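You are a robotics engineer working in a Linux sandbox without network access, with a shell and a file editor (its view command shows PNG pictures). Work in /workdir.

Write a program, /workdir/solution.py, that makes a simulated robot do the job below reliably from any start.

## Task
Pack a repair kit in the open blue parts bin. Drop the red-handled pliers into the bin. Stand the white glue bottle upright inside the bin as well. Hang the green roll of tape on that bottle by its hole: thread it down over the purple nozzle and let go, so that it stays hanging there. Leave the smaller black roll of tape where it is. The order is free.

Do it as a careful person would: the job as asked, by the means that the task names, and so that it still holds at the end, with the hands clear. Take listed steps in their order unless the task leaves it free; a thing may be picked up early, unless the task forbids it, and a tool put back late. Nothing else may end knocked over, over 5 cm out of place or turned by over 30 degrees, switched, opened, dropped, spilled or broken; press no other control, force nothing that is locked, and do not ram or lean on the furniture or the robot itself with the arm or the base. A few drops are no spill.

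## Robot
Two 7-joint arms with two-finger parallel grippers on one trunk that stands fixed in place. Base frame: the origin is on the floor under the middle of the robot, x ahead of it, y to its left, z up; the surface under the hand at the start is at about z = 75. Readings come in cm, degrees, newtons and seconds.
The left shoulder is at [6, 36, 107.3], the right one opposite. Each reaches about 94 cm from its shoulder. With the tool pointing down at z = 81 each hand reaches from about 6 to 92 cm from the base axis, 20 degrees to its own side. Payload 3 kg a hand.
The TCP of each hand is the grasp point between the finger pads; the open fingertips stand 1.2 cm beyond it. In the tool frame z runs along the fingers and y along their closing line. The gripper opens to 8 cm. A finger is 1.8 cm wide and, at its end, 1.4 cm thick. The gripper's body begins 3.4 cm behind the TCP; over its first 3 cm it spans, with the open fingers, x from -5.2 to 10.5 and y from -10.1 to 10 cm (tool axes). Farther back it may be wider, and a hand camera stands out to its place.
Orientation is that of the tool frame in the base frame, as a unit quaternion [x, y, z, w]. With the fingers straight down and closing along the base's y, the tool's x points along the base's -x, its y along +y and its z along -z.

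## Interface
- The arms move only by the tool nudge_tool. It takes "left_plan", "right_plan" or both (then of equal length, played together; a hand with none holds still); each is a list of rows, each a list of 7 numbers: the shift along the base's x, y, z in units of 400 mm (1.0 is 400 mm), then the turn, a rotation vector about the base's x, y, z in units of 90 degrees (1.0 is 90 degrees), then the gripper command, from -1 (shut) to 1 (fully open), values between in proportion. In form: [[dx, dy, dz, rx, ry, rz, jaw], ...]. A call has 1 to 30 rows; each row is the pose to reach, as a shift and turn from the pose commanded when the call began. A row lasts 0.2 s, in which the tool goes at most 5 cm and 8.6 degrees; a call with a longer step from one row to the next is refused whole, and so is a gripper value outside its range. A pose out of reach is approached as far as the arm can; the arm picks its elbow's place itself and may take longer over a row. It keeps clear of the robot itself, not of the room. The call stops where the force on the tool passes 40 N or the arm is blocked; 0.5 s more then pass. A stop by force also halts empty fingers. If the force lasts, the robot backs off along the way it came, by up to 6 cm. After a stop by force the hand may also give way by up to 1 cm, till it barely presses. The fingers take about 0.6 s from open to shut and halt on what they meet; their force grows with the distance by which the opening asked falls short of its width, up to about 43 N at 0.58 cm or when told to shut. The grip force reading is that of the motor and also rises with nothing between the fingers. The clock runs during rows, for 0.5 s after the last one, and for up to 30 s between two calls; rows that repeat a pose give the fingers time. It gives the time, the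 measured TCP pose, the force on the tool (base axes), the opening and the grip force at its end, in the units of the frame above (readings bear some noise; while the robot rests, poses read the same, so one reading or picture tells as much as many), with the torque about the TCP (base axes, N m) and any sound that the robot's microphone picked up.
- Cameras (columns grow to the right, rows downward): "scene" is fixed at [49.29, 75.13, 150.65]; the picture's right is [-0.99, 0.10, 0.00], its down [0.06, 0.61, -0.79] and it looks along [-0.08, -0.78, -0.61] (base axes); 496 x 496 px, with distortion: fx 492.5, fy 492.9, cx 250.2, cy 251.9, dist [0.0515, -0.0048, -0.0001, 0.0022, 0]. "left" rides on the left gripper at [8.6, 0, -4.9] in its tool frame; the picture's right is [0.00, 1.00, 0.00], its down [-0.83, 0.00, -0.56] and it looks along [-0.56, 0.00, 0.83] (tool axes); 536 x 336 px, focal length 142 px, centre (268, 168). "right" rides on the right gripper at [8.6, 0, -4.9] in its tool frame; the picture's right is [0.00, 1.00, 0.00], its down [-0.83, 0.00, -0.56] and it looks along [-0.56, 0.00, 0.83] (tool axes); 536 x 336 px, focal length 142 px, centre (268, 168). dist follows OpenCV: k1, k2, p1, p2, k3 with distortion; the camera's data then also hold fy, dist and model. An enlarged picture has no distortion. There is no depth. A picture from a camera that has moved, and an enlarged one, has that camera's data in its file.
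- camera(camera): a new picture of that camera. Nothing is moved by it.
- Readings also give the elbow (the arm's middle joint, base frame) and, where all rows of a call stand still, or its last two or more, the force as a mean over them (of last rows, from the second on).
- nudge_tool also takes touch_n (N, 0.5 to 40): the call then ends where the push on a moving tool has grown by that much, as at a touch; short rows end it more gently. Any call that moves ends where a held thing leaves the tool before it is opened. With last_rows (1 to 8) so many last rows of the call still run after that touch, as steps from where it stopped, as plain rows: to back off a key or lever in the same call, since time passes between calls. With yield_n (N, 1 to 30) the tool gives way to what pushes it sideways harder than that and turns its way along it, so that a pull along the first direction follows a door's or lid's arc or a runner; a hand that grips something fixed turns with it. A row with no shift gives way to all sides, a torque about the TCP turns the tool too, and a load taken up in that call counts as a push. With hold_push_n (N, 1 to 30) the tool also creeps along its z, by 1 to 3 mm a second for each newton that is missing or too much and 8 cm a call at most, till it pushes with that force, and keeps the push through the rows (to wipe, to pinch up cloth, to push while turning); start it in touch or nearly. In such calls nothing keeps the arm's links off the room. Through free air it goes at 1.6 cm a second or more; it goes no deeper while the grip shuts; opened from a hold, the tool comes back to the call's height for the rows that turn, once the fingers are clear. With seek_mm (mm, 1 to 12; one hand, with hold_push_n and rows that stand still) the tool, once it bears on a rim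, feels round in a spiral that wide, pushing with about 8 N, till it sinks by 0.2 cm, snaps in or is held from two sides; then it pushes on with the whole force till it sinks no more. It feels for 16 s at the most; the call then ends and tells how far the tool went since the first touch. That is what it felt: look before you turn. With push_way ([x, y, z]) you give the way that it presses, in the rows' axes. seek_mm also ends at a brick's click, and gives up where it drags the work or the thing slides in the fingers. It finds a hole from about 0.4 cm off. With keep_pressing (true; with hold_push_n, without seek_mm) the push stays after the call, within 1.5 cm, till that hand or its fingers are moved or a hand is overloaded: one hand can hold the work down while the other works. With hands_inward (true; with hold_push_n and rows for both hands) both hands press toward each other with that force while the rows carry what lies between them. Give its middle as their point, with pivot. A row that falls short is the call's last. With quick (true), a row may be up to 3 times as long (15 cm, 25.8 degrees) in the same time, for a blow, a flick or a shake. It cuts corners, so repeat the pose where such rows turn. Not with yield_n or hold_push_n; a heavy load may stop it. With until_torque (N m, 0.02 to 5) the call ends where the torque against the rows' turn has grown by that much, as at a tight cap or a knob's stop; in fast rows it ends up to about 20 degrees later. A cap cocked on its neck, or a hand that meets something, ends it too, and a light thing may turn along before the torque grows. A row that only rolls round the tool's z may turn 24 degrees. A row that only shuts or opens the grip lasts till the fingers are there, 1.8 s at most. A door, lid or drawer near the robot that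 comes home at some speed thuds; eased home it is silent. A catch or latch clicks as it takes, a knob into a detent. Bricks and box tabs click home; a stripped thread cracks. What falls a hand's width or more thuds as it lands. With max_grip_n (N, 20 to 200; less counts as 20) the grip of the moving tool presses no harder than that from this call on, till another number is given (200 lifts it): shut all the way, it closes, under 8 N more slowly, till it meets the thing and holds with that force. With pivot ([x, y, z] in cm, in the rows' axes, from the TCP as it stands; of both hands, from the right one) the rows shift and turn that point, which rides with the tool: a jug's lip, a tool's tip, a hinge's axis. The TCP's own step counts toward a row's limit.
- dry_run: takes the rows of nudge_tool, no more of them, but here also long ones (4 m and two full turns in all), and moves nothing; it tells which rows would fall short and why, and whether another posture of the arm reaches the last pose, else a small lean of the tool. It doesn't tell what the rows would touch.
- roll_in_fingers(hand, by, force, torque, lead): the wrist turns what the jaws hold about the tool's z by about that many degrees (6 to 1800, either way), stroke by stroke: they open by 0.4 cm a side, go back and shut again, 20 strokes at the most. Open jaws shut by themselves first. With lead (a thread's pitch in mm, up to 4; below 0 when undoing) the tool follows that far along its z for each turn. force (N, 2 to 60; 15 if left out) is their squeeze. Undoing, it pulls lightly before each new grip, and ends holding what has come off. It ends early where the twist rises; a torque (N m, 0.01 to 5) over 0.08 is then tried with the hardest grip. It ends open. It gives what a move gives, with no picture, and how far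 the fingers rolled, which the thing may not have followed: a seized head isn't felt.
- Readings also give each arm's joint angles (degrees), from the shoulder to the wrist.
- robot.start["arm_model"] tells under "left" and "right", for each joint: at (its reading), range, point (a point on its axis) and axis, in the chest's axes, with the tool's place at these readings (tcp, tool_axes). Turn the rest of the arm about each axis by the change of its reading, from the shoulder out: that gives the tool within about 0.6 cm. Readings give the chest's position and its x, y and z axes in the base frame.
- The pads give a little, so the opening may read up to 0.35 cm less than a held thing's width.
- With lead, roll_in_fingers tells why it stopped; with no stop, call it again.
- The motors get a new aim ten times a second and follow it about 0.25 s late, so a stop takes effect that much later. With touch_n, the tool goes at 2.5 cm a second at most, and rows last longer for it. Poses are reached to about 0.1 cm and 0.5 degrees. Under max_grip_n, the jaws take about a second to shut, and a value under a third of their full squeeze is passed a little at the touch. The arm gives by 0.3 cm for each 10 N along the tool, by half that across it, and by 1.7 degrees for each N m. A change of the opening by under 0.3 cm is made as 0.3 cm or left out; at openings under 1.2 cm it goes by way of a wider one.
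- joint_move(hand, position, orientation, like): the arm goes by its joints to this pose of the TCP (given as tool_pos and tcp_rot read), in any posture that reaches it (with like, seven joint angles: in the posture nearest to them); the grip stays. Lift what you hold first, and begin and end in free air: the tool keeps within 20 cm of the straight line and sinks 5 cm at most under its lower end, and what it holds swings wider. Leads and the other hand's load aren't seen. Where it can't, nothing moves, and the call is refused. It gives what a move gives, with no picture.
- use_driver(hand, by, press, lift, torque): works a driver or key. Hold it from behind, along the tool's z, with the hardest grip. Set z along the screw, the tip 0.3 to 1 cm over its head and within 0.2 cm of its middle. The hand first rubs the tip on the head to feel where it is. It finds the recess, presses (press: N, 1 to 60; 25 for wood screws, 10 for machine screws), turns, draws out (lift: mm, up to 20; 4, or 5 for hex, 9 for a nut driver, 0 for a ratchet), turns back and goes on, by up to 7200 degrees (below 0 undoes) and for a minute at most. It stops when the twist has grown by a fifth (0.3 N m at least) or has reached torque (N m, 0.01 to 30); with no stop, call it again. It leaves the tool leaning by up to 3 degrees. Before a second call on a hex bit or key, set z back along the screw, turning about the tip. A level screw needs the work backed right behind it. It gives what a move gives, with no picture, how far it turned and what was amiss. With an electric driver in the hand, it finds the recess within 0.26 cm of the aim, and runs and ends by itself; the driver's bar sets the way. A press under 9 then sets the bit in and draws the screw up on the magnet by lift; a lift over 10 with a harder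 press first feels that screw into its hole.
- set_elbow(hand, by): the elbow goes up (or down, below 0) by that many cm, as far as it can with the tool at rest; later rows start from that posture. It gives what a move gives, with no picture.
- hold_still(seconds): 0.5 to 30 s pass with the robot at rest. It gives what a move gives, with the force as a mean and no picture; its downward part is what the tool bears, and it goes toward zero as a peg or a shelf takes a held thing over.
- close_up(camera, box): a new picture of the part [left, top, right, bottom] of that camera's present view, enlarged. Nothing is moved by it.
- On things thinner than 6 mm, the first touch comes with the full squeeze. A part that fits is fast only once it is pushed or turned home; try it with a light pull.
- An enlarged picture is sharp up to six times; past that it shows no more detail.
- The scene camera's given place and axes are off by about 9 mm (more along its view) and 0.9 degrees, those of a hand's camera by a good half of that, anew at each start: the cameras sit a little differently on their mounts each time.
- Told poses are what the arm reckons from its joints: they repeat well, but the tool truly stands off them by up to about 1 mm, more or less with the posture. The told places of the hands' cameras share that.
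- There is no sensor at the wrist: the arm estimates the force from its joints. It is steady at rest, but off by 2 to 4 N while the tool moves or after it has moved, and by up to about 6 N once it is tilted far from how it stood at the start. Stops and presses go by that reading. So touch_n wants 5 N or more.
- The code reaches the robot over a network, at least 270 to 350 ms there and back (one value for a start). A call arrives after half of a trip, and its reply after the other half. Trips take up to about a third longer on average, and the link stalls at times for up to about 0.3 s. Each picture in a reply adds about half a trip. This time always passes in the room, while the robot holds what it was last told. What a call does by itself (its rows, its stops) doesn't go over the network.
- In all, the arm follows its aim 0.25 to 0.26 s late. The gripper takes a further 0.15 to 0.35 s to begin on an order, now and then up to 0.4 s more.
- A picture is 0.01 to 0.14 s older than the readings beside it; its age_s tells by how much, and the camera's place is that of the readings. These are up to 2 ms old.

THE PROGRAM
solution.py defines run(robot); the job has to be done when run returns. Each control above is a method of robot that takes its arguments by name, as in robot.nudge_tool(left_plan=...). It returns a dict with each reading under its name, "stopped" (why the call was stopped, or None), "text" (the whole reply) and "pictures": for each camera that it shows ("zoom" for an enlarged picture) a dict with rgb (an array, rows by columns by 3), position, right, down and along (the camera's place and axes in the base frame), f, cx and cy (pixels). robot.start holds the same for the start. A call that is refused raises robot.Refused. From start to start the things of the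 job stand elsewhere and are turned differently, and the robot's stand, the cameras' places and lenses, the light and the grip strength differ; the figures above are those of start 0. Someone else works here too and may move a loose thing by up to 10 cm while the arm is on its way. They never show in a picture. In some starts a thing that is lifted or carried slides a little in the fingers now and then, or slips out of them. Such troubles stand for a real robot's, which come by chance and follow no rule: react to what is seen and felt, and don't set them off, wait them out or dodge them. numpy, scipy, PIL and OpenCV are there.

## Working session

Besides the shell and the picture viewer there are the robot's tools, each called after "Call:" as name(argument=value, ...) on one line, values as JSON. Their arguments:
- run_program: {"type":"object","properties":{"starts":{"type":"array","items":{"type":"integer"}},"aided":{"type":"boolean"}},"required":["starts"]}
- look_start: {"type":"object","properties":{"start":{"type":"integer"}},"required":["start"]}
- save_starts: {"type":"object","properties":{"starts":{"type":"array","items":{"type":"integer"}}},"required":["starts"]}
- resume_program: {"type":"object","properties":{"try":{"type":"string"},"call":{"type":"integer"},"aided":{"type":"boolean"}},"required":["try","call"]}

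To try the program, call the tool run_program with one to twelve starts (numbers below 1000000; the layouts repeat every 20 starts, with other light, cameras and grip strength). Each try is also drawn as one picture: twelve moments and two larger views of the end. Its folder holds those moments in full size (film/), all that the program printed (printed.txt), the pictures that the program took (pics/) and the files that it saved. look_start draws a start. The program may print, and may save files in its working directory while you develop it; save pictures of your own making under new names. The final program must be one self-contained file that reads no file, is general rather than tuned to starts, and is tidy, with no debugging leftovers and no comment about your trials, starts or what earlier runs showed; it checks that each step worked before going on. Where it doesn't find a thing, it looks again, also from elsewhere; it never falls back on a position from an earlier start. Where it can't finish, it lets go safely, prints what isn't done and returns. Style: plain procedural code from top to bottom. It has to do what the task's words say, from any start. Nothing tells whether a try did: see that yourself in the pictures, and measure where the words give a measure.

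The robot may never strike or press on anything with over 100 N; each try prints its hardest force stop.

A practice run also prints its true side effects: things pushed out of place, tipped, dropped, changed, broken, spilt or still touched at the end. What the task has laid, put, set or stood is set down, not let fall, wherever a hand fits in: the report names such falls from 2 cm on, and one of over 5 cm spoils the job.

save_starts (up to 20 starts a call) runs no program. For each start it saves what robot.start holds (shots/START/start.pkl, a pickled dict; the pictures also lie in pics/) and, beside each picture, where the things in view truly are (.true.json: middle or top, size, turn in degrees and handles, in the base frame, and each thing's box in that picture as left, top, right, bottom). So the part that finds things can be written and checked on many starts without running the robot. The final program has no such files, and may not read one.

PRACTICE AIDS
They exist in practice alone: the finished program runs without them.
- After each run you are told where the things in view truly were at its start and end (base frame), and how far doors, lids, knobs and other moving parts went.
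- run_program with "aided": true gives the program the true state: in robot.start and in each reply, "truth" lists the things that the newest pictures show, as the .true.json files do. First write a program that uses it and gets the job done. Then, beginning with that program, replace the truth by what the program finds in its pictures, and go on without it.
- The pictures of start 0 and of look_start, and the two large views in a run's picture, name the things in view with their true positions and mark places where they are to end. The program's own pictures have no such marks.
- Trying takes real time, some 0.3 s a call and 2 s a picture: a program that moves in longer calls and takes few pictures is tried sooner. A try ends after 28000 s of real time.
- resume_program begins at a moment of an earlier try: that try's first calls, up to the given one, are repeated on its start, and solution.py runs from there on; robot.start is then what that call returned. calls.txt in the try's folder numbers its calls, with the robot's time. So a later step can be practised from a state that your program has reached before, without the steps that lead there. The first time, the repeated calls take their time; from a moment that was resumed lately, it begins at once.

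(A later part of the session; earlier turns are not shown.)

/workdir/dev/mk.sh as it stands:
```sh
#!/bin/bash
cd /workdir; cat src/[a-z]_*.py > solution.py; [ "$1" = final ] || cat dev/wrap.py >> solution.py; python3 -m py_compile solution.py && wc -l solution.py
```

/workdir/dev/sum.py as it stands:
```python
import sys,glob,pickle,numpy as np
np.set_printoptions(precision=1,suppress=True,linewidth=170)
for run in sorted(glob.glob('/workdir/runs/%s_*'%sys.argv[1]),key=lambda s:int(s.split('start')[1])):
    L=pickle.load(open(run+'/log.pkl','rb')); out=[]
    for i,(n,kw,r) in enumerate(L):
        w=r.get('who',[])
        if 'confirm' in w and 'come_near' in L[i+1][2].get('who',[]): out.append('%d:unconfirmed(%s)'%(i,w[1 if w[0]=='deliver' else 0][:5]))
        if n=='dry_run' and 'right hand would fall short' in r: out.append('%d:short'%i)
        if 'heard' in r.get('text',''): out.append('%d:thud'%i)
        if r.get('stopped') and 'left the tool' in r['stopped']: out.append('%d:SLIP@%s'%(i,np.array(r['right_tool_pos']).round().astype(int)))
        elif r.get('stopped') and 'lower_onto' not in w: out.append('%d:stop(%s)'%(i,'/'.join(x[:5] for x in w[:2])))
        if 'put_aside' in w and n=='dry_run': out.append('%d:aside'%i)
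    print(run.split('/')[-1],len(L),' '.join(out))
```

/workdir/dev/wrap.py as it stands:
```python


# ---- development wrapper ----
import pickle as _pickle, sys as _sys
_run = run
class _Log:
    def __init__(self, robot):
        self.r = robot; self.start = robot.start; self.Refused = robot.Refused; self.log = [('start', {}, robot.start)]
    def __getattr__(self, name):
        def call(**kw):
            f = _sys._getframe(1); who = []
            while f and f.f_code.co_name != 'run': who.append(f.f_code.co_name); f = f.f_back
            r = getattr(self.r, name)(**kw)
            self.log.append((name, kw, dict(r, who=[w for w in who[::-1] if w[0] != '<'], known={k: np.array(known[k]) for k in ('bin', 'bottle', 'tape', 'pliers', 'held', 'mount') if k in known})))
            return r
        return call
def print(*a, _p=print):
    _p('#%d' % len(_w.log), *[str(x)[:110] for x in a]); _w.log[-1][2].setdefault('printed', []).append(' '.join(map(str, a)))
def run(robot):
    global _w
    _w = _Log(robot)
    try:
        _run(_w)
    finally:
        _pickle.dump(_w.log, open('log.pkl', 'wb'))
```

Call:
run_program(starts=[54,74,55,56,57,58,59,60,63,71], aided=true)

```text
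start 54: the program ran to its end; ended at 206 s after 122 calls; force stops 0; side effects: none; picture: runs/017_start54/film.png
truly, at the start (base frame, cm): pliers middle [84.9, -21.6, 75.6], turned -90.0 degrees; parts bin top [46.1, 20.9, 75.4], turned 82.0 degrees; glue bottle middle [56.7, 1.4, 83.7], turned 19.0 degrees; insulating tape middle [54.3, -15.4, 75.9], turned -38.0 degrees; steering wheel middle [74.6, -22.5, 90.2], turned to -0.0 degrees (shut 0.0, open 35.0); throttle trigger middle [71.9, -20.6, 87.1], turned to 0.0 degrees (shut 0.0, open 22.0); transmitter middle [70.5, -23.0, 84.6], turned -121.0 degrees; parts bin middle [46.1, 20.9, 81.2], turned 82.0 degrees; green label pack middle [63.5, 23.0, 75.8], turned -90.0 degrees; steering servo middle [65.3, -10.5, 75.7], turned -68.0 degrees; servo lead middle [67.7, -8.4, 76.1]; green pack lead middle [63.4, 32.5, 75.3]; throttle lead middle [69.7, -5.5, 77.5]; gold label pack middle [69.0, 23.0, 75.8], turned -90.0 degrees; receiver middle [64.1, -6.7, 75.7], turned -78.0 degrees; spare bind loop middle [71.9, -9.3, 75.1]
truly, at the end (base frame, cm): pliers middle [42.7, 19.1, 76.0], turned 80.0 degrees; parts bin top [46.1, 20.9, 75.4], turned 82.0 degrees; glue bottle middle [51.8, 21.6, 84.1], turned 49.0 degrees; insulating tape middle [51.7, 21.7, 88.4], turned 1.0 degrees; parts bin middle [46.1, 20.9, 81.2], turned 82.0 degrees; pliers handle middle [45.0, 22.1, 76.0], turned to -0.0 degrees (shut 0.0, open 19.0); green label pack middle [63.5, 23.0, 75.8], turned -90.0 degrees; green pack lead middle [63.4, 32.5, 75.3]; green pack plug middle [63.8, 38.0, 75.3], turned 4.0 degrees; gold label pack middle [69.0, 23.0, 75.8], turned -90.0 degrees; gold pack lead middle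 [68.9, 32.5, 75.3]; gold pack plug middle [69.3, 38.0, 75.3], turned 4.0 degrees; load test key middle [80.7, 27.5, 77.8], slid to -0.0 (shut 0.0, open 0.2)
truly, parts that move: steering wheel turns from 0 (shut) to 35 (open) degrees: -0 at the start, -0 to -0 on the way, -0 at the end; throttle trigger turns from 0 (shut) to 22 (open) degrees: 0 at the start, 0 to 0 on the way, 0 at the end; pliers handle turns from 0 (shut) to 19 (open) degrees: -0 at the start, -0 to -0 on the way, -0 at the end; top amber parts case right latch turns from 0 (shut) to 90 (open) degrees: -0 at the start, -0 to -0 on the way, -0 at the end; card flap turns from -15 (shut) to 120 (open) degrees: -0 at the start, -0 to -0 on the way, -0 at the end; middle amber parts case right latch turns from 0 (shut) to 90 (open) degrees: -0 at the start, -0 to -0 on the way, -0 at the end; upper clear parts case left latch turns from 0 (shut) to 90 (open) degrees: -0 at the start, -0 to -0 on the way, -0 at the end; lower clear parts case left latch turns from 0 (shut) to 90 (open) degrees: -0 at the start, -0 to -0 on the way, -0 at the end

start 74: the program ran to its end; ended at 215 s after 122 calls; force stops 0; side effects: none; picture: runs/017_start74/film.png
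truly, at the start (base frame, cm): pliers middle [84.9, -21.6, 75.6], turned -90.0 degrees; parts bin top [46.1, 20.9, 75.4], turned 82.0 degrees; glue bottle middle [56.7, 1.4, 83.7], turned 19.0 degrees; insulating tape middle [54.3, -15.4, 75.9], turned -38.0 degrees; steering trim knob middle [68.9, -23.8, 92.9], turned to -0.0 degrees (shut -120.0, open 120.0); throttle rate knob middle [69.4, -26.7, 91.9], turned to -0.0 degrees (shut -120.0, open 120.0); steering wheel middle [74.6, -22.5, 90.2], turned to -0.0 degrees (shut 0.0, open 35.0); throttle trigger middle [71.9, -20.7, 87.1], turned to 0.0 degrees (shut 0.0, open 22.0); transmitter middle [70.5, -23.1, 84.6], turned -121.0 degrees; parts bin middle [46.1, 20.9, 81.2], turned 82.0 degrees; green label pack middle [63.5, 23.0, 75.8], turned -90.0 degrees; green pack lead middle [63.5, 32.5, 75.3]; insulating tape roll middle [40.3, -34.0, 77.1], turned -90.0 degrees; gold label pack middle [69.0, 23.0, 75.8], turned -90.0 degrees; gold pack lead middle [69.0, 32.5, 75.3]; steering servo middle [65.3, -10.6, 75.7], turned -68.0 degrees
truly, at the end (base frame, cm): pliers middle [42.9, 19.1, 76.0], turned 80.0 degrees; parts bin top [46.1, 20.9, 75.4], turned 82.0 degrees; glue bottle middle [51.8, 21.7, 84.1], turned 29.0 degrees; insulating tape middle [51.8, 21.7, 88.4], turned -8.0 degrees; parts bin middle [46.1, 20.9, 81.2], turned 82.0 degrees; pliers handle middle [45.2, 22.2, 76.0], turned to -0.0 degrees (shut 0.0, open 19.0); green label pack middle [63.5, 23.0, 75.8], turned -90.0 degrees; green pack lead middle [63.5, 32.5, 75.3]; gold label pack middle [69.0, 23.0, 75.8], turned -90.0 degrees; gold pack lead middle [69.0, 32.5, 75.3]; load test key middle [80.7, 27.5, 77.8], slid to -0.0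 (shut 0.0, open 0.2)
truly, parts that move: steering trim knob turns from -120 (shut) to 120 (open) degrees: -0 at the start, -0 to -0 on the way, -0 at the end; throttle rate knob turns from -120 (shut) to 120 (open) degrees: -0 at the start, -0 to -0 on the way, -0 at the end; steering wheel turns from 0 (shut) to 35 (open) degrees: -0 at the start, -0 to -0 on the way, -0 at the end; throttle trigger turns from 0 (shut) to 22 (open) degrees: 0 at the start, 0 to 0 on the way, 0 at the end; top amber parts case right latch turns from 0 (shut) to 90 (open) degrees: -0 at the start, -0 to -0 on the way, -0 at the end; middle amber parts case right latch turns from 0 (shut) to 90 (open) degrees: -0 at the start, -0 to -0 on the way, -0 at the end; pliers handle turns from 0 (shut) to 19 (open) degrees: -0 at the start, -0 to -0 on the way, -0 at the end; upper clear parts case left latch turns from 0 (shut) to 90 (open) degrees: -0 at the start, -0 to -0 on the way, -0 at the end

start 55: the program ran to its end; ended at 226 s after 131 calls; force stops 0; side effects: none; picture: runs/017_start55/film.png
truly, at the start (base frame, cm): pliers middle [84.9, -31.6, 75.6], turned -90.0 degrees; parts bin top [47.0, 8.4, 75.4], turned -41.0 degrees; glue bottle middle [51.4, -40.5, 83.7], turned 120.0 degrees; insulating tape middle [36.4, -42.1, 75.9], turned -139.0 degrees; parts bin middle [47.0, 8.4, 81.2], turned -41.0 degrees; steering wheel middle [74.6, -32.5, 90.2], turned to -0.0 degrees (shut 0.0, open 35.0); transmitter middle [70.5, -33.0, 84.6], turned -121.0 degrees; insulating tape roll middle [45.5, -55.6, 77.1], turned -90.0 degrees; receiver middle [64.1, -16.7, 75.7], turned -78.0 degrees; green label pack middle [63.5, 13.0, 75.8], turned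 -90.0 degrees; throttle lead middle [69.7, -15.5, 77.5]; steering servo middle [65.3, -20.5, 75.7], turned -68.0 degrees; servo lead middle [67.7, -18.4, 76.1]
truly, at the end (base frame, cm): pliers middle [47.4, 11.3, 76.0], turned -45.0 degrees; parts bin top [47.0, 8.4, 75.4], turned -41.0 degrees; glue bottle middle [44.9, 2.9, 84.1], turned 80.0 degrees; insulating tape middle [44.9, 2.9, 88.4], turned -169.0 degrees; parts bin middle [47.0, 8.4, 81.2], turned -41.0 degrees; pliers handle middle [48.6, 7.7, 76.0], turned to -0.0 degrees (shut 0.0, open 19.0); green label pack middle [63.5, 13.0, 75.8], turned -90.0 degrees; receiver middle [64.1, -16.7, 75.7], turned -78.0 degrees; throttle lead middle [69.7, -15.5, 77.5]; gold label pack middle [69.0, 13.0, 75.8], turned -90.0 degrees; speed controller middle [72.5, -10.4, 75.6], turned -93.0 degrees; servo lead middle [67.7, -18.4, 76.1]; red motor wire middle [74.1, -10.9, 76.5]; steering servo middle [65.3, -20.5, 75.7], turned -68.0 degrees; controller power lead middle [74.5, -12.0, 76.2]; switch box middle [70.8, -16.9, 75.4], turned -74.0 degrees
truly, parts that move: steering wheel turns from 0 (shut) to 35 (open) degrees: -0 at the start, -0 to -0 on the way, -0 at the end; throttle trigger turns from 0 (shut) to 22 (open) degrees: 0 at the start, 0 to 0 on the way, 0 at the end; card flap turns from -15 (shut) to 120 (open) degrees: -0 at the start, -0 to -0 on the way, -0 at the end; top amber parts case right latch turns from 0 (shut) to 90 (open) degrees: -0 at the start, -0 to -0 on the way, -0 at the end; middle amber parts case right latch turns from 0 (shut) to 90 (open) degrees: -0 at the start, -0 to -0 on the way, -0 at the end; pliers handle turns from 0 (shut) to 19 (open) degrees: -0 at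 the start, -0 to -0 on the way, -0 at the end; steering trim knob turns from -120 (shut) to 120 (open) degrees: -0 at the start, -0 to -0 on the way, -0 at the end; throttle trim knob turns from -120 (shut) to 120 (open) degrees: -0 at the start, -0 to -0 on the way, -0 at the end

start 56: the program ran to its end; ended at 193 s after 120 calls; force stops 0; side effects: none; picture: runs/017_start56/film.png
truly, at the start (base frame, cm): pliers middle [84.9, -31.6, 75.6], turned -90.0 degrees; parts bin top [46.2, 4.5, 75.4], turned -166.0 degrees; glue bottle middle [42.2, -21.3, 83.7], turned -62.0 degrees; insulating tape middle [45.2, -32.2, 75.9], turned 83.0 degrees; throttle rate knob middle [69.4, -36.7, 91.9], turned to -0.0 degrees (shut -120.0, open 120.0); throttle trim knob middle [70.6, -34.8, 92.9], turned to -0.0 degrees (shut -120.0, open 120.0); parts bin middle [46.2, 4.5, 81.2], turned -166.0 degrees; insulating tape roll middle [34.8, -44.0, 77.1], turned -90.0 degrees; green label pack middle [63.5, 13.0, 75.8], turned -90.0 degrees; steering wheel middle [74.6, -32.5, 90.2], turned to -0.0 degrees (shut 0.0, open 35.0); gold label pack middle [69.0, 13.0, 75.8], turned -90.0 degrees; transmitter middle [70.5, -33.1, 84.6], turned -121.0 degrees
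truly, at the end (base frame, cm): pliers middle [48.3, 2.6, 76.0], turned -162.0 degrees; parts bin top [46.2, 4.5, 75.4], turned -166.0 degrees; glue bottle middle [42.9, 9.3, 84.1], turned -92.0 degrees; insulating tape middle [42.9, 9.4, 88.4], turned 83.0 degrees; parts bin middle [46.2, 4.5, 81.2], turned -166.0 degrees; pliers handle middle [44.6, 3.1, 76.0], turned to -0.0 degrees (shut 0.0, open 19.0); green label pack middle [63.5, 13.0, 75.8], turned -90.0 degrees; green pack lead middle [63.5, 22.5, 75.3]; gold label pack middle [69.0, 13.0, 75.8], turned -90.0 degrees; gold pack lead middle [69.0, 22.5, 75.3]; load test key middle [80.7, 17.5, 77.8], slid to -0.0 (shut 0.0, open 0.2); speed controller middle [72.5, -10.4, 75.6], turned -93.0 degrees; throttle lead middle [69.7, -15.5, 77.5]; receiver middle [64.1, -16.7, 75.7], turned -78.0 degrees; red motor wire middle [74.1, -11.0, 76.5]; controller power lead middle [74.5, -12.0, 76.2]
truly, parts that move: throttle rate knob turns from -120 (shut) to 120 (open) degrees: -0 at the start, -0 to -0 on the way, -0 at the end; throttle trim knob turns from -120 (shut) to 120 (open) degrees: -0 at the start, -0 to -0 on the way, -0 at the end; steering wheel turns from 0 (shut) to 35 (open) degrees: -0 at the start, -0 to -0 on the way, -0 at the end; throttle trigger turns from 0 (shut) to 22 (open) degrees: 0 at the start, 0 to 0 on the way, 0 at the end; card flap turns from -15 (shut) to 120 (open) degrees: -0 at the start, -0 to -0 on the way, -0 at the end; top amber parts case right latch turns from 0 (shut) to 90 (open) degrees: -0 at the start, -0 to -0 on the way, -0 at the end; middle amber parts case right latch turns from 0 (shut) to 90 (open) degrees: -0 at the start, -0 to -0 on the way, -0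 at the end; pliers handle turns from 0 (shut) to 19 (open) degrees: -0 at the start, -0 to -0 on the way, -0 at the end
#40 Setback: the pliers slipped in the fingers

start 57: the program ran to its end; ended at 193 s after 120 calls; force stops 0; side effects: none; picture: runs/017_start57/film.png
truly, at the start (base frame, cm): pliers middle [79.9, -21.6, 75.6], turned -90.0 degrees; parts bin top [44.6, -3.0, 75.4], turned 165.0 degrees; glue bottle middle [49.0, -26.0, 83.7], turned -76.0 degrees; insulating tape middle [33.2, -36.7, 75.9], turned -3.0 degrees; parts bin middle [44.6, -3.0, 81.2], turned 165.0 degrees; brake knob middle [61.6, -27.6, 90.9], turned to -0.0 degrees (shut -120.0, open 120.0); insulating tape roll middle [40.5, -45.4, 77.1], turned -90.0 degrees; steering rate knob middle [62.8, -25.7, 91.9], turned to -0.0 degrees (shut -120.0, open 120.0); steering trim knob middle [63.9, -23.8, 92.9], turned to -0.0 degrees (shut -120.0, open 120.0); throttle rate knob middle [64.4, -26.7, 91.9], turned to -0.0 degrees (shut -120.0, open 120.0); bind loop middle [62.6, -6.2, 78.3]; throttle trim knob middle [65.6, -24.7, 92.9], turned to -0.0 degrees (shut -120.0, open 120.0); throttle lead middle [64.7, -5.5, 77.5]; receiver middle [59.1, -6.7, 75.7], turned -78.0 degrees; steering wheel middle [69.6, -22.5, 90.2], turned to -0.0 degrees (shut 0.0, open 35.0); servo lead middle [62.7, -8.4, 76.1]
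truly, at the end (base frame, cm): pliers middle [43.2, 0.0, 76.0], turned 2.0 degrees; parts bin top [44.6, -3.0, 75.4], turned 165.0 degrees; glue bottle middle [46.6, -7.5, 84.1], turned -105.0 degrees; insulating tape middle [46.5, -7.5, 88.4], turned -13.0 degrees; steering trim knob middle [63.9, -23.8, 92.9], turned to -0.0 degrees (shut -120.0, open 120.0); steering rate knob middle [62.8, -25.7, 91.9], turned to -0.0 degrees (shut -120.0, open 120.0); throttle trim knob middle [65.6, -24.7, 92.9], turned to -0.0 degrees (shut -120.0, open 120.0); throttle rate knob middle [64.4, -26.7, 91.9], turned to -0.0 degrees (shut -120.0, open 120.0); brake knob middle [61.6, -27.6, 90.9], turned to -0.0 degrees (shut -120.0, open 120.0); steering wheel middle [69.6, -22.5, 90.2], turned to -0.0 degrees (shut 0.0, open 35.0); transmitter middle [65.5, -23.0, 84.6], turned -121.0 degrees; parts bin middle [44.6, -3.0, 81.2], turned 165.0 degrees; bind loop middle [62.6, -6.2, 78.3]; throttle lead middle [64.7, -5.5, 77.5]; steering servo middle [60.3, -10.5, 75.7], turned -68.0 degrees; receiver middle [59.1, -6.7, 75.7], turned -78.0 degrees
truly, parts that move: brake knob turns from -120 (shut) to 120 (open) degrees: -0 at the start, -0 to -0 on the way, -0 at the end; steering rate knob turns from -120 (shut) to 120 (open) degrees: -0 at the start, -0 to -0 on the way, -0 at the end; steering trim knob turns from -120 (shut) to 120 (open) degrees: -0 at the start, -0 to -0 on the way, -0 at the end; throttle rate knob turns from -120 (shut) to 120 (open) degrees: -0 at the start, -0 to -0 on the way, -0 at the end; throttle trim knob turns from -120 (shut) to 120 (open) degrees: -0 at the start, -0 to -0 on the way, -0 at the end; steering wheel turns from 0 (shut)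 to 35 (open) degrees: -0 at the start, -0 to -0 on the way, -0 at the end; top amber parts case right latch turns from 0 (shut) to 90 (open) degrees: -0 at the start, -0 to -0 on the way, -0 at the end; middle amber parts case right latch turns from 0 (shut) to 90 (open) degrees: -0 at the start, -0 to -0 on the way, -0 at the end

start 58: the program ran to its end; ended at 280 s after 166 calls; force stops 0; side effects: none; picture: runs/017_start58/film.png
truly, at the start (base frame, cm): pliers middle [84.9, -21.6, 75.6], turned -90.0 degrees; parts bin top [50.6, 1.7, 75.4], turned -170.0 degrees; glue bottle middle [38.2, -18.1, 83.7], turned -5.0 degrees; insulating tape middle [38.9, -26.5, 75.9], turned -18.0 degrees; parts bin middle [50.6, 1.7, 81.2], turned -170.0 degrees; insulating tape roll middle [45.5, -45.0, 77.1], turned -90.0 degrees; steering wheel middle [74.6, -22.5, 90.2], turned to -0.0 degrees (shut 0.0, open 35.0); transmitter middle [70.5, -23.0, 84.6], turned -121.0 degrees; throttle lead middle [69.7, -5.5, 77.5]; green label pack middle [63.5, 23.0, 75.8], turned -90.0 degrees; gold label pack middle [69.0, 23.0, 75.8], turned -90.0 degrees
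truly, at the end (base frame, cm): pliers middle [47.3, 4.0, 76.0], turned 8.0 degrees; parts bin top [50.6, 1.7, 75.4], turned -170.0 degrees; glue bottle middle [52.5, -3.9, 84.1], turned -1.0 degrees; insulating tape middle [52.6, -3.9, 88.4], turned -83.0 degrees; steering wheel middle [74.6, -22.5, 90.2], turned to -0.0 degrees (shut 0.0, open 35.0); transmitter middle [70.5, -23.0, 84.6], turned -121.0 degrees; parts bin middle [50.6, 1.7, 81.2], turned -170.0 degrees; throttle lead middle [69.7, -5.5, 77.5]; receiver middle [64.1, -6.7, 75.7], turned -78.0 degrees; steering servo middle [65.3, -10.5, 75.7], turned -68.0 degrees; servo lead middle [67.7, -8.4, 76.1]; pliers handle middle [50.8, 2.8, 76.0], turned to -0.0 degrees (shut 0.0, open 19.0); switch box middle [70.8, -6.9, 75.4], turned -74.0 degrees; speed controller middle [72.5, -0.4, 75.6], turned -93.0 degrees; controller power lead middle [74.5, -2.0, 76.2]; controller battery socket middle [74.7, -5.6, 75.4], turned -35.0 degrees
truly, parts that move: steering wheel turns from 0 (shut) to 35 (open) degrees: -0 at the start, -0 to -0 on the way, -0 at the end; top amber parts case right latch turns from 0 (shut) to 90 (open) degrees: -0 at the start, -0 to -0 on the way, -0 at the end; card flap turns from -15 (shut) to 120 (open) degrees: -0 at the start, -0 to -0 on the way, -0 at the end; middle amber parts case right latch turns from 0 (shut) to 90 (open) degrees: -0 at the start, -0 to -0 on the way, -0 at the end; pliers handle turns from 0 (shut) to 19 (open) degrees: -0 at the start, -0 to -0 on the way, -0 at the end; upper clear parts case left latch turns from 0 (shut) to 90 (open) degrees: -0 at the start, -0 to -0 on the way, -0 at the end; lower clear parts case left latch turns from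 0 (shut) to 90 (open) degrees: -0 at the start, -0 to -0 on the way, -0 at the end; throttle trim knob turns from -120 (shut) to 120 (open) degrees: -0 at the start, -0 to -0 on the way, -0 at the end
#36 Setback: the pliers slipped in the fingers
#86 Setback: the bottle slipped in the fingers

start 59: the program ran to its end; ended at 229 s after 133 calls; force stops 0; side effects: none; picture: runs/017_start59/film.png
truly, at the start (base frame, cm): pliers middle [84.9, -31.6, 75.6], turned -90.0 degrees; parts bin top [48.0, 8.5, 75.4], turned 11.0 degrees; glue bottle middle [35.8, -11.0, 83.7], turned -81.0 degrees; insulating tape middle [46.4, -26.0, 75.9], turned 87.0 degrees; steering rate knob middle [67.7, -35.7, 91.9], turned to -0.0 degrees (shut -120.0, open 120.0); steering trim knob middle [68.9, -33.8, 92.9], turned to -0.0 degrees (shut -120.0, open 120.0); throttle rate knob middle [69.4, -36.7, 91.9], turned to -0.0 degrees (shut -120.0, open 120.0); throttle trim knob middle [70.6, -34.8, 92.9], turned to -0.0 degrees (shut -120.0, open 120.0); parts bin middle [48.0, 8.5, 81.2], turned 11.0 degrees; steering wheel middle [74.6, -32.5, 90.2], turned to -0.0 degrees (shut 0.0, open 35.0); transmitter middle [70.5, -33.1, 84.6], turned -121.0 degrees; insulating tape roll middle [45.5, -33.1, 77.1], turned -90.0 degrees; green label pack middle [63.5, 13.0, 75.8], turned -90.0 degrees; gold label pack middle [69.0, 13.0, 75.8], turned -90.0 degrees; green pack lead middle [63.5, 22.5, 75.3]; gold pack lead middle [69.0, 22.5, 75.3]
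truly, at the end (base frame, cm): pliers middle [44.5, 11.3, 76.0], turned 19.0 degrees; parts bin top [48.0, 8.5, 75.4], turned 11.0 degrees; glue bottle middle [50.1, 3.3, 84.1], turned -121.0 degrees; insulating tape middle [50.1, 3.3, 88.4], turned 36.0 degrees; parts bin middle [48.0, 8.5, 81.2], turned 11.0 degrees; pliers handle middle [48.2, 10.9, 76.0], turned to -0.0 degrees (shut 0.0, open 19.0); green label pack middle [63.5, 13.0, 75.8], turned -90.0 degrees; gold label pack middle [69.0, 13.0, 75.8], turned -90.0 degrees; throttle lead middle [69.7, -15.5, 77.5]; speed controller middle [72.5, -10.4, 75.6], turned -93.0 degrees; red motor wire middle [74.1, -11.0, 76.5]; receiver middle [64.1, -16.7, 75.7], turned -78.0 degrees; controller power lead middle [74.5, -12.0, 76.2]; green pack lead middle [63.5, 22.5, 75.3]; switch lead middle [72.2, -14.4, 75.5]; servo lead middle [67.7, -18.4, 76.1]
truly, parts that move: steering rate knob turns from -120 (shut) to 120 (open) degrees: -0 at the start, -0 to -0 on the way, -0 at the end; steering trim knob turns from -120 (shut) to 120 (open) degrees: -0 at the start, -0 to -0 on the way, -0 at the end; throttle rate knob turns from -120 (shut) to 120 (open) degrees: -0 at the start, -0 to -0 on the way, -0 at the end; throttle trim knob turns from -120 (shut) to 120 (open) degrees: -0 at the start, -0 to -0 on the way, -0 at the end; steering wheel turns from 0 (shut) to 35 (open) degrees: -0 at the start, -0 to -0 on the way, -0 at the end; throttle trigger turns from 0 (shut) to 22 (open) degrees: 0 at the start, 0 to 0 on the way, 0 at the end; top amber parts case right latch turns from 0 (shut) to 90 (open) degrees: -0 at the start, -0 to -0 on the way, -0 at the end; middle amber parts case right latch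 turns from 0 (shut) to 90 (open) degrees: -0 at the start, -0 to -0 on the way, -0 at the end

start 60: the program ran to its end; ended at 245 s after 140 calls; force stops 0; side effects: none; picture: runs/017_start60/film.png
truly, at the start (base frame, cm): pliers middle [79.9, -31.6, 75.6], turned -90.0 degrees; glue bottle middle [53.0, -16.9, 83.7], turned -92.0 degrees; insulating tape middle [38.4, -25.8, 75.9], turned -34.0 degrees; steering trim knob middle [63.9, -33.8, 92.9], turned to -0.0 degrees (shut -120.0, open 120.0); steering rate knob middle [62.8, -35.7, 91.9], turned to -0.0 degrees (shut -120.0, open 120.0); brake knob middle [61.6, -37.6, 90.9], turned to -0.0 degrees (shut -120.0, open 120.0); throttle trim knob middle [65.6, -34.7, 92.9], turned to -0.0 degrees (shut -120.0, open 120.0); throttle rate knob middle [64.4, -36.7, 91.9], turned to -0.0 degrees (shut -120.0, open 120.0); steering wheel middle [69.6, -32.5, 90.2], turned to -0.0 degrees (shut 0.0, open 35.0); throttle trigger middle [66.9, -30.6, 87.1], turned to 0.0 degrees (shut 0.0, open 22.0); transmitter middle [65.5, -33.0, 84.6], turned -121.0 degrees; gold label pack middle [64.0, 13.0, 75.8], turned -90.0 degrees; micro servo middle [97.1, 10.9, 97.9], turned -91.0 degrees; shock absorber middle [96.5, 17.8, 98.0], turned 5.0 degrees; load test key middle [75.7, 17.5, 77.8], slid to -0.0 (shut 0.0, open 0.2); shock absorber middle [97.2, 16.0, 98.0], turned -2.0 degrees
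truly, at the end (base frame, cm): pliers middle [39.5, 17.4, 76.0], turned 9.0 degrees; parts bin top [41.7, 14.8, 75.4], turned 174.0 degrees; glue bottle middle [43.7, 9.7, 84.1], turned -112.0 degrees; insulating tape middle [43.7, 9.8, 88.4], turned -135.0 degrees; parts bin middle [41.7, 14.8, 81.2], turned 174.0 degrees; green label pack middle [58.5, 13.0, 75.8], turned -90.0 degrees; pliers handle middle [43.1, 16.2, 76.0], turned to -0.0 degrees (shut 0.0, open 19.0); gold label pack middle [64.0, 13.0, 75.8], turned -90.0 degrees; green pack lead middle [58.4, 22.5, 75.3]; gold pack lead middle [63.9, 22.5, 75.3]; load test key middle [75.7, 17.5, 77.8], slid to -0.0 (shut 0.0, open 0.2); speed controller middle [67.5, -10.4, 75.6], turned -93.0 degrees; throttle lead middle [64.7, -15.5, 77.5]; red motor wire middle [69.1, -10.9, 76.5]; receiver middle [59.1, -16.7, 75.7], turned -78.0 degrees; controller power lead middle [69.5, -12.0, 76.2]
truly, parts that move: steering trim knob turns from -120 (shut) to 120 (open) degrees: -0 at the start, -0 to -0 on the way, -0 at the end; steering rate knob turns from -120 (shut) to 120 (open) degrees: -0 at the start, -0 to -0 on the way, -0 at the end; brake knob turns from -120 (shut) to 120 (open) degrees: -0 at the start, -0 to -0 on the way, -0 at the end; throttle trim knob turns from -120 (shut) to 120 (open) degrees: -0 at the start, -0 to -0 on the way, -0 at the end; throttle rate knob turns from -120 (shut) to 120 (open) degrees: -0 at the start, -0 to -0 on the way, -0 at the end; steering wheel turns from 0 (shut) to 35 (open) degrees: -0 at the start, -0 to -0 on the way, -0 at the end; throttle trigger turns from 0 (shut) to 22 (open) degrees: 0 at the start, 0 to 0 on the way, 0 at the end; load test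 key slides from 0 (shut) to 2 (open) mm: -0 at the start, -0 to -0 on the way, -0 at the end
#34 Setback: the pliers slipped in the fingers

start 63: the program ran to its end; ended at 204 s after 120 calls; force stops 0; side effects: none; picture: runs/017_start63/film.png
truly, at the start (base frame, cm): pliers middle [79.9, -26.6, 75.6], turned -90.0 degrees; parts bin top [40.0, 31.5, 75.4], turned 15.0 degrees; glue bottle middle [52.6, -5.9, 83.7], turned -170.0 degrees; insulating tape middle [51.0, -15.3, 75.9], turned 20.0 degrees; steering trim knob middle [63.9, -28.8, 92.9], turned to -0.0 degrees (shut -120.0, open 120.0); steering rate knob middle [62.7, -30.7, 91.9], turned to -0.0 degrees (shut -120.0, open 120.0); steering wheel middle [69.6, -27.5, 90.2], turned to -0.0 degrees (shut 0.0, open 35.0); throttle trigger middle [66.9, -25.7, 87.1], turned to 0.0 degrees (shut 0.0, open 22.0); transmitter middle [65.5, -28.1, 84.6], turned -121.0 degrees; throttle lead middle [64.7, -10.5, 77.5]; steering servo middle [60.3, -15.6, 75.7], turned -68.0 degrees; shock absorber middle [98.0, -25.1, 98.0], turned 4.0 degrees; servo lead middle [62.7, -13.4, 76.1]; micro servo middle [97.8, -18.0, 97.9], turned -93.0 degrees; green label pack middle [58.5, 18.0, 75.8], turned -90.0 degrees; gold label pack middle [64.0, 18.0, 75.8], turned -90.0 degrees
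truly, at the end (base frame, cm): pliers middle [37.5, 34.3, 76.0], turned 21.0 degrees; parts bin top [40.0, 31.5, 75.4], turned 15.0 degrees; glue bottle middle [43.4, 26.8, 84.1], turned 120.0 degrees; insulating tape middle [43.5, 26.8, 88.4], turned 0.0 degrees; parts bin middle [40.0, 31.5, 81.2], turned 15.0 degrees; green label pack middle [58.5, 18.0, 75.8], turned -90.0 degrees; green pack lead middle [58.5, 27.5, 75.3]; pliers handle middle [41.3, 33.9, 76.0], turned to -0.0 degrees (shut 0.0, open 19.0); green pack plug middle [58.8, 33.0, 75.3], turned 4.0 degrees; gold label pack middle [64.0, 18.0, 75.8], turned -90.0 degrees; gold pack lead middle [64.0, 27.5, 75.3]; gold pack plug middle [64.3, 33.0, 75.3], turned 4.0 degrees; load test key middle [75.7, 22.5, 77.8], slid to -0.0 (shut 0.0, open 0.2); charger start key middle [76.9, 37.3, 80.0], slid to -0.0 (shut 0.0, open 0.2); pack checker middle [78.0, 22.5, 76.5], turned -90.0 degrees; charge current dial middle [76.9, 41.8, 80.6], turned to -0.0 degrees (shut -60.0, open 60.0)
truly, parts that move: steering trim knob turns from -120 (shut) to 120 (open) degrees: -0 at the start, -0 to -0 on the way, -0 at the end; steering rate knob turns from -120 (shut) to 120 (open) degrees: -0 at the start, -0 to -0 on the way, -0 at the end; steering wheel turns from 0 (shut) to 35 (open) degrees: -0 at the start, -0 to -0 on the way, -0 at the end; throttle trigger turns from 0 (shut) to 22 (open) degrees: 0 at the start, 0 to 0 on the way, 0 at the end; top amber parts case right latch turns from 0 (shut) to 90 (open) degrees: -0 at the start, -0 to -0 on the way, -0 at the end; middle amber parts case right latch turns from 0 (shut) to 90 (open) degrees: -0 at the start, -0 to -0 on the way, -0 at the end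; top amber parts case lid turns from 0 (shut) to 115 (open) degrees: -0 at the start, -0 to -0 on the way, -0 at the end; card flap turns from -15 (shut) to 120 (open) degrees: -0 at the start, -0 to -0 on the way, -0 at the end

start 71: the program ran to its end; ended at 281 s after 154 calls; force stops 0; side effects: none; picture: runs/017_start71/film.png
truly, at the start (base frame, cm): pliers middle [79.9, -26.6, 75.6], turned -90.0 degrees; parts bin top [42.9, 30.1, 75.4], turned 171.0 degrees; glue bottle middle [50.7, -1.2, 83.7], turned -141.0 degrees; insulating tape middle [40.4, -23.0, 75.9], turned -81.0 degrees; throttle trim knob middle [65.6, -29.8, 92.9], turned to -0.0 degrees (shut -120.0, open 120.0); parts bin middle [42.9, 30.1, 81.2], turned 171.0 degrees; throttle rate knob middle [64.4, -31.7, 91.9], turned to -0.0 degrees (shut -120.0, open 120.0); steering wheel middle [69.6, -27.5, 90.2], turned to -0.0 degrees (shut 0.0, open 35.0); green pack lead middle [58.5, 27.5, 75.3]; green label pack middle [58.5, 18.0, 75.8], turned -90.0 degrees; throttle trigger middle [66.9, -25.7, 87.1], turned to 0.0 degrees (shut 0.0, open 22.0); transmitter middle [65.5, -28.1, 84.6], turned -121.0 degrees; gold pack lead middle [64.0, 27.5, 75.3]; gold label pack middle [64.0, 18.0, 75.8], turned -90.0 degrees; load test key middle [75.7, 22.5, 77.8], slid to -0.0 (shut 0.0, open 0.2); charger start key middle [76.9, 37.3, 80.0], slid to -0.0 (shut 0.0, open 0.2)
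truly, at the end (base frame, cm): pliers middle [40.5, 33.1, 76.0], turned 0.0 degrees; parts bin top [42.9, 30.1, 75.4], turned 171.0 degrees; glue bottle middle [43.5, 24.6, 84.1], turned -143.0 degrees; insulating tape middle [43.5, 24.6, 88.4], turned 106.0 degrees; parts bin middle [42.9, 30.1, 81.2], turned 171.0 degrees; pliers handle middle [43.9, 31.4, 76.0], turned to -0.0 degrees (shut 0.0, open 19.0); green label pack middle [58.5, 18.0, 75.8], turned -90.0 degrees; green pack lead middle [58.5, 27.5, 75.3]; green pack plug middle [58.8, 33.0, 75.3], turned 4.0 degrees; gold label pack middle [64.0, 18.0, 75.8], turned -90.0 degrees; gold pack lead middle [64.0, 27.5, 75.3]; gold pack plug middle [64.3, 33.0, 75.3], turned 4.0 degrees
truly, parts that move: throttle trim knob turns from -120 (shut) to 120 (open) degrees: -0 at the start, -0 to -0 on the way, -0 at the end; throttle rate knob turns from -120 (shut) to 120 (open) degrees: -0 at the start, -0 to -0 on the way, -0 at the end; steering wheel turns from 0 (shut) to 35 (open) degrees: -0 at the start, -0 to -0 on the way, -0 at the end; throttle trigger turns from 0 (shut) to 22 (open) degrees: 0 at the start, 0 to 0 on the way, 0 at the end; load test key slides from 0 (shut) to 2 (open) mm: -0 at the start, -0 to -0 on the way, -0 at the end; charger start key slides from 0 (shut) to 2 (open) mm: -0 at the start, -0 to -0 on the way, -0 at the end; top amber parts case right latch turns from 0 (shut) to 90 (open) degrees: -0 at the start, -0 to -0 on the way, -0 at the end; middle amber parts case right latch turns from 0 (shut) to 90 (open) degrees: -0 at the start, -0 to -0 on the way, -0 at the end
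#73 Setback: the bottle slipped in the fingers
```

```bash
cd /workdir; python3 dev/sum.py 017; dev/mk.sh final; grep -nE "truth|open\(|pickle|imwrite|savez|debug|start [0-9]" solution.py; awk 'length>120' solution.py | wc -l; grep -n "^ *#" solution.py; tail -5 solution.py
```

```text
017_start54 123 
017_start55 132 29:unconfirmed(pick_)
017_start56 121 38:thud 38:SLIP@[46  5 93]
017_start57 121 
017_start58 167 34:thud 34:SLIP@[ 82 -32  95] 84:SLIP@[ 38 -18  95]
017_start59 134 29:unconfirmed(pick_)
017_start60 141 32:SLIP@[ 79 -36  86]
017_start63 121 
017_start71 155 29:unconfirmed(pick_) 71:SLIP@[51 -1 95]
017_start74 123 
1140 solution.py
0
30:# ---------------------------------------------------------------- geometry
79:# ---------------------------------------------------------------- what the things look like
81:# Hue, its tolerance, least and most saturation, least value (OpenCV's HSV).
85:# The bin's frame lies in the middle of its foot, x along its length toward the low wall.
93:# The bottle's frame lies in its cap, z toward the tip and x along the broad side; the tape's in its middle.
100:# Colour, convex pieces of that colour, and the ways to rest as (height, yaw, roll).
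110:# The pliers' frame lies in their pivot: middle lines of the two handles and of their red strips.
120:# ---------------------------------------------------------------- pictures
197:# ---------------------------------------------------------------- finding the bin, the bottle and the tape
320:# ---------------------------------------------------------------- finding the pliers
363:# ---------------------------------------------------------------- what stands in the way
418:# ---------------------------------------------------------------- the arm and its routes
420:# Balls (x, y, z, radius) that fill the hand, in the tool's frame, and each thing, in its own.
429:# The opening with which each thing is taken and let go, and the least and most width of a sound grip.
535:# ---------------------------------------------------------------- ways to take each thing
574:# ---------------------------------------------------------------- moving
679:# ---------------------------------------------------------------- looking
681:# The radius that an enlarged picture takes in, and the likeness from which on a thing counts as seen.
788:# ---------------------------------------------------------------- taking things and putting them down
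975:# ---------------------------------------------------------------- the three steps
1060:# ---------------------------------------------------------------- checking the work
1093:# ---------------------------------------------------------------- the job
        except (Setback, robot.Refused) as setback:
            print('Setback: %s' % setback)
            free_hand(robot)
    for name in undone:
        print('Not done: ' + STEPS[name][1])
```

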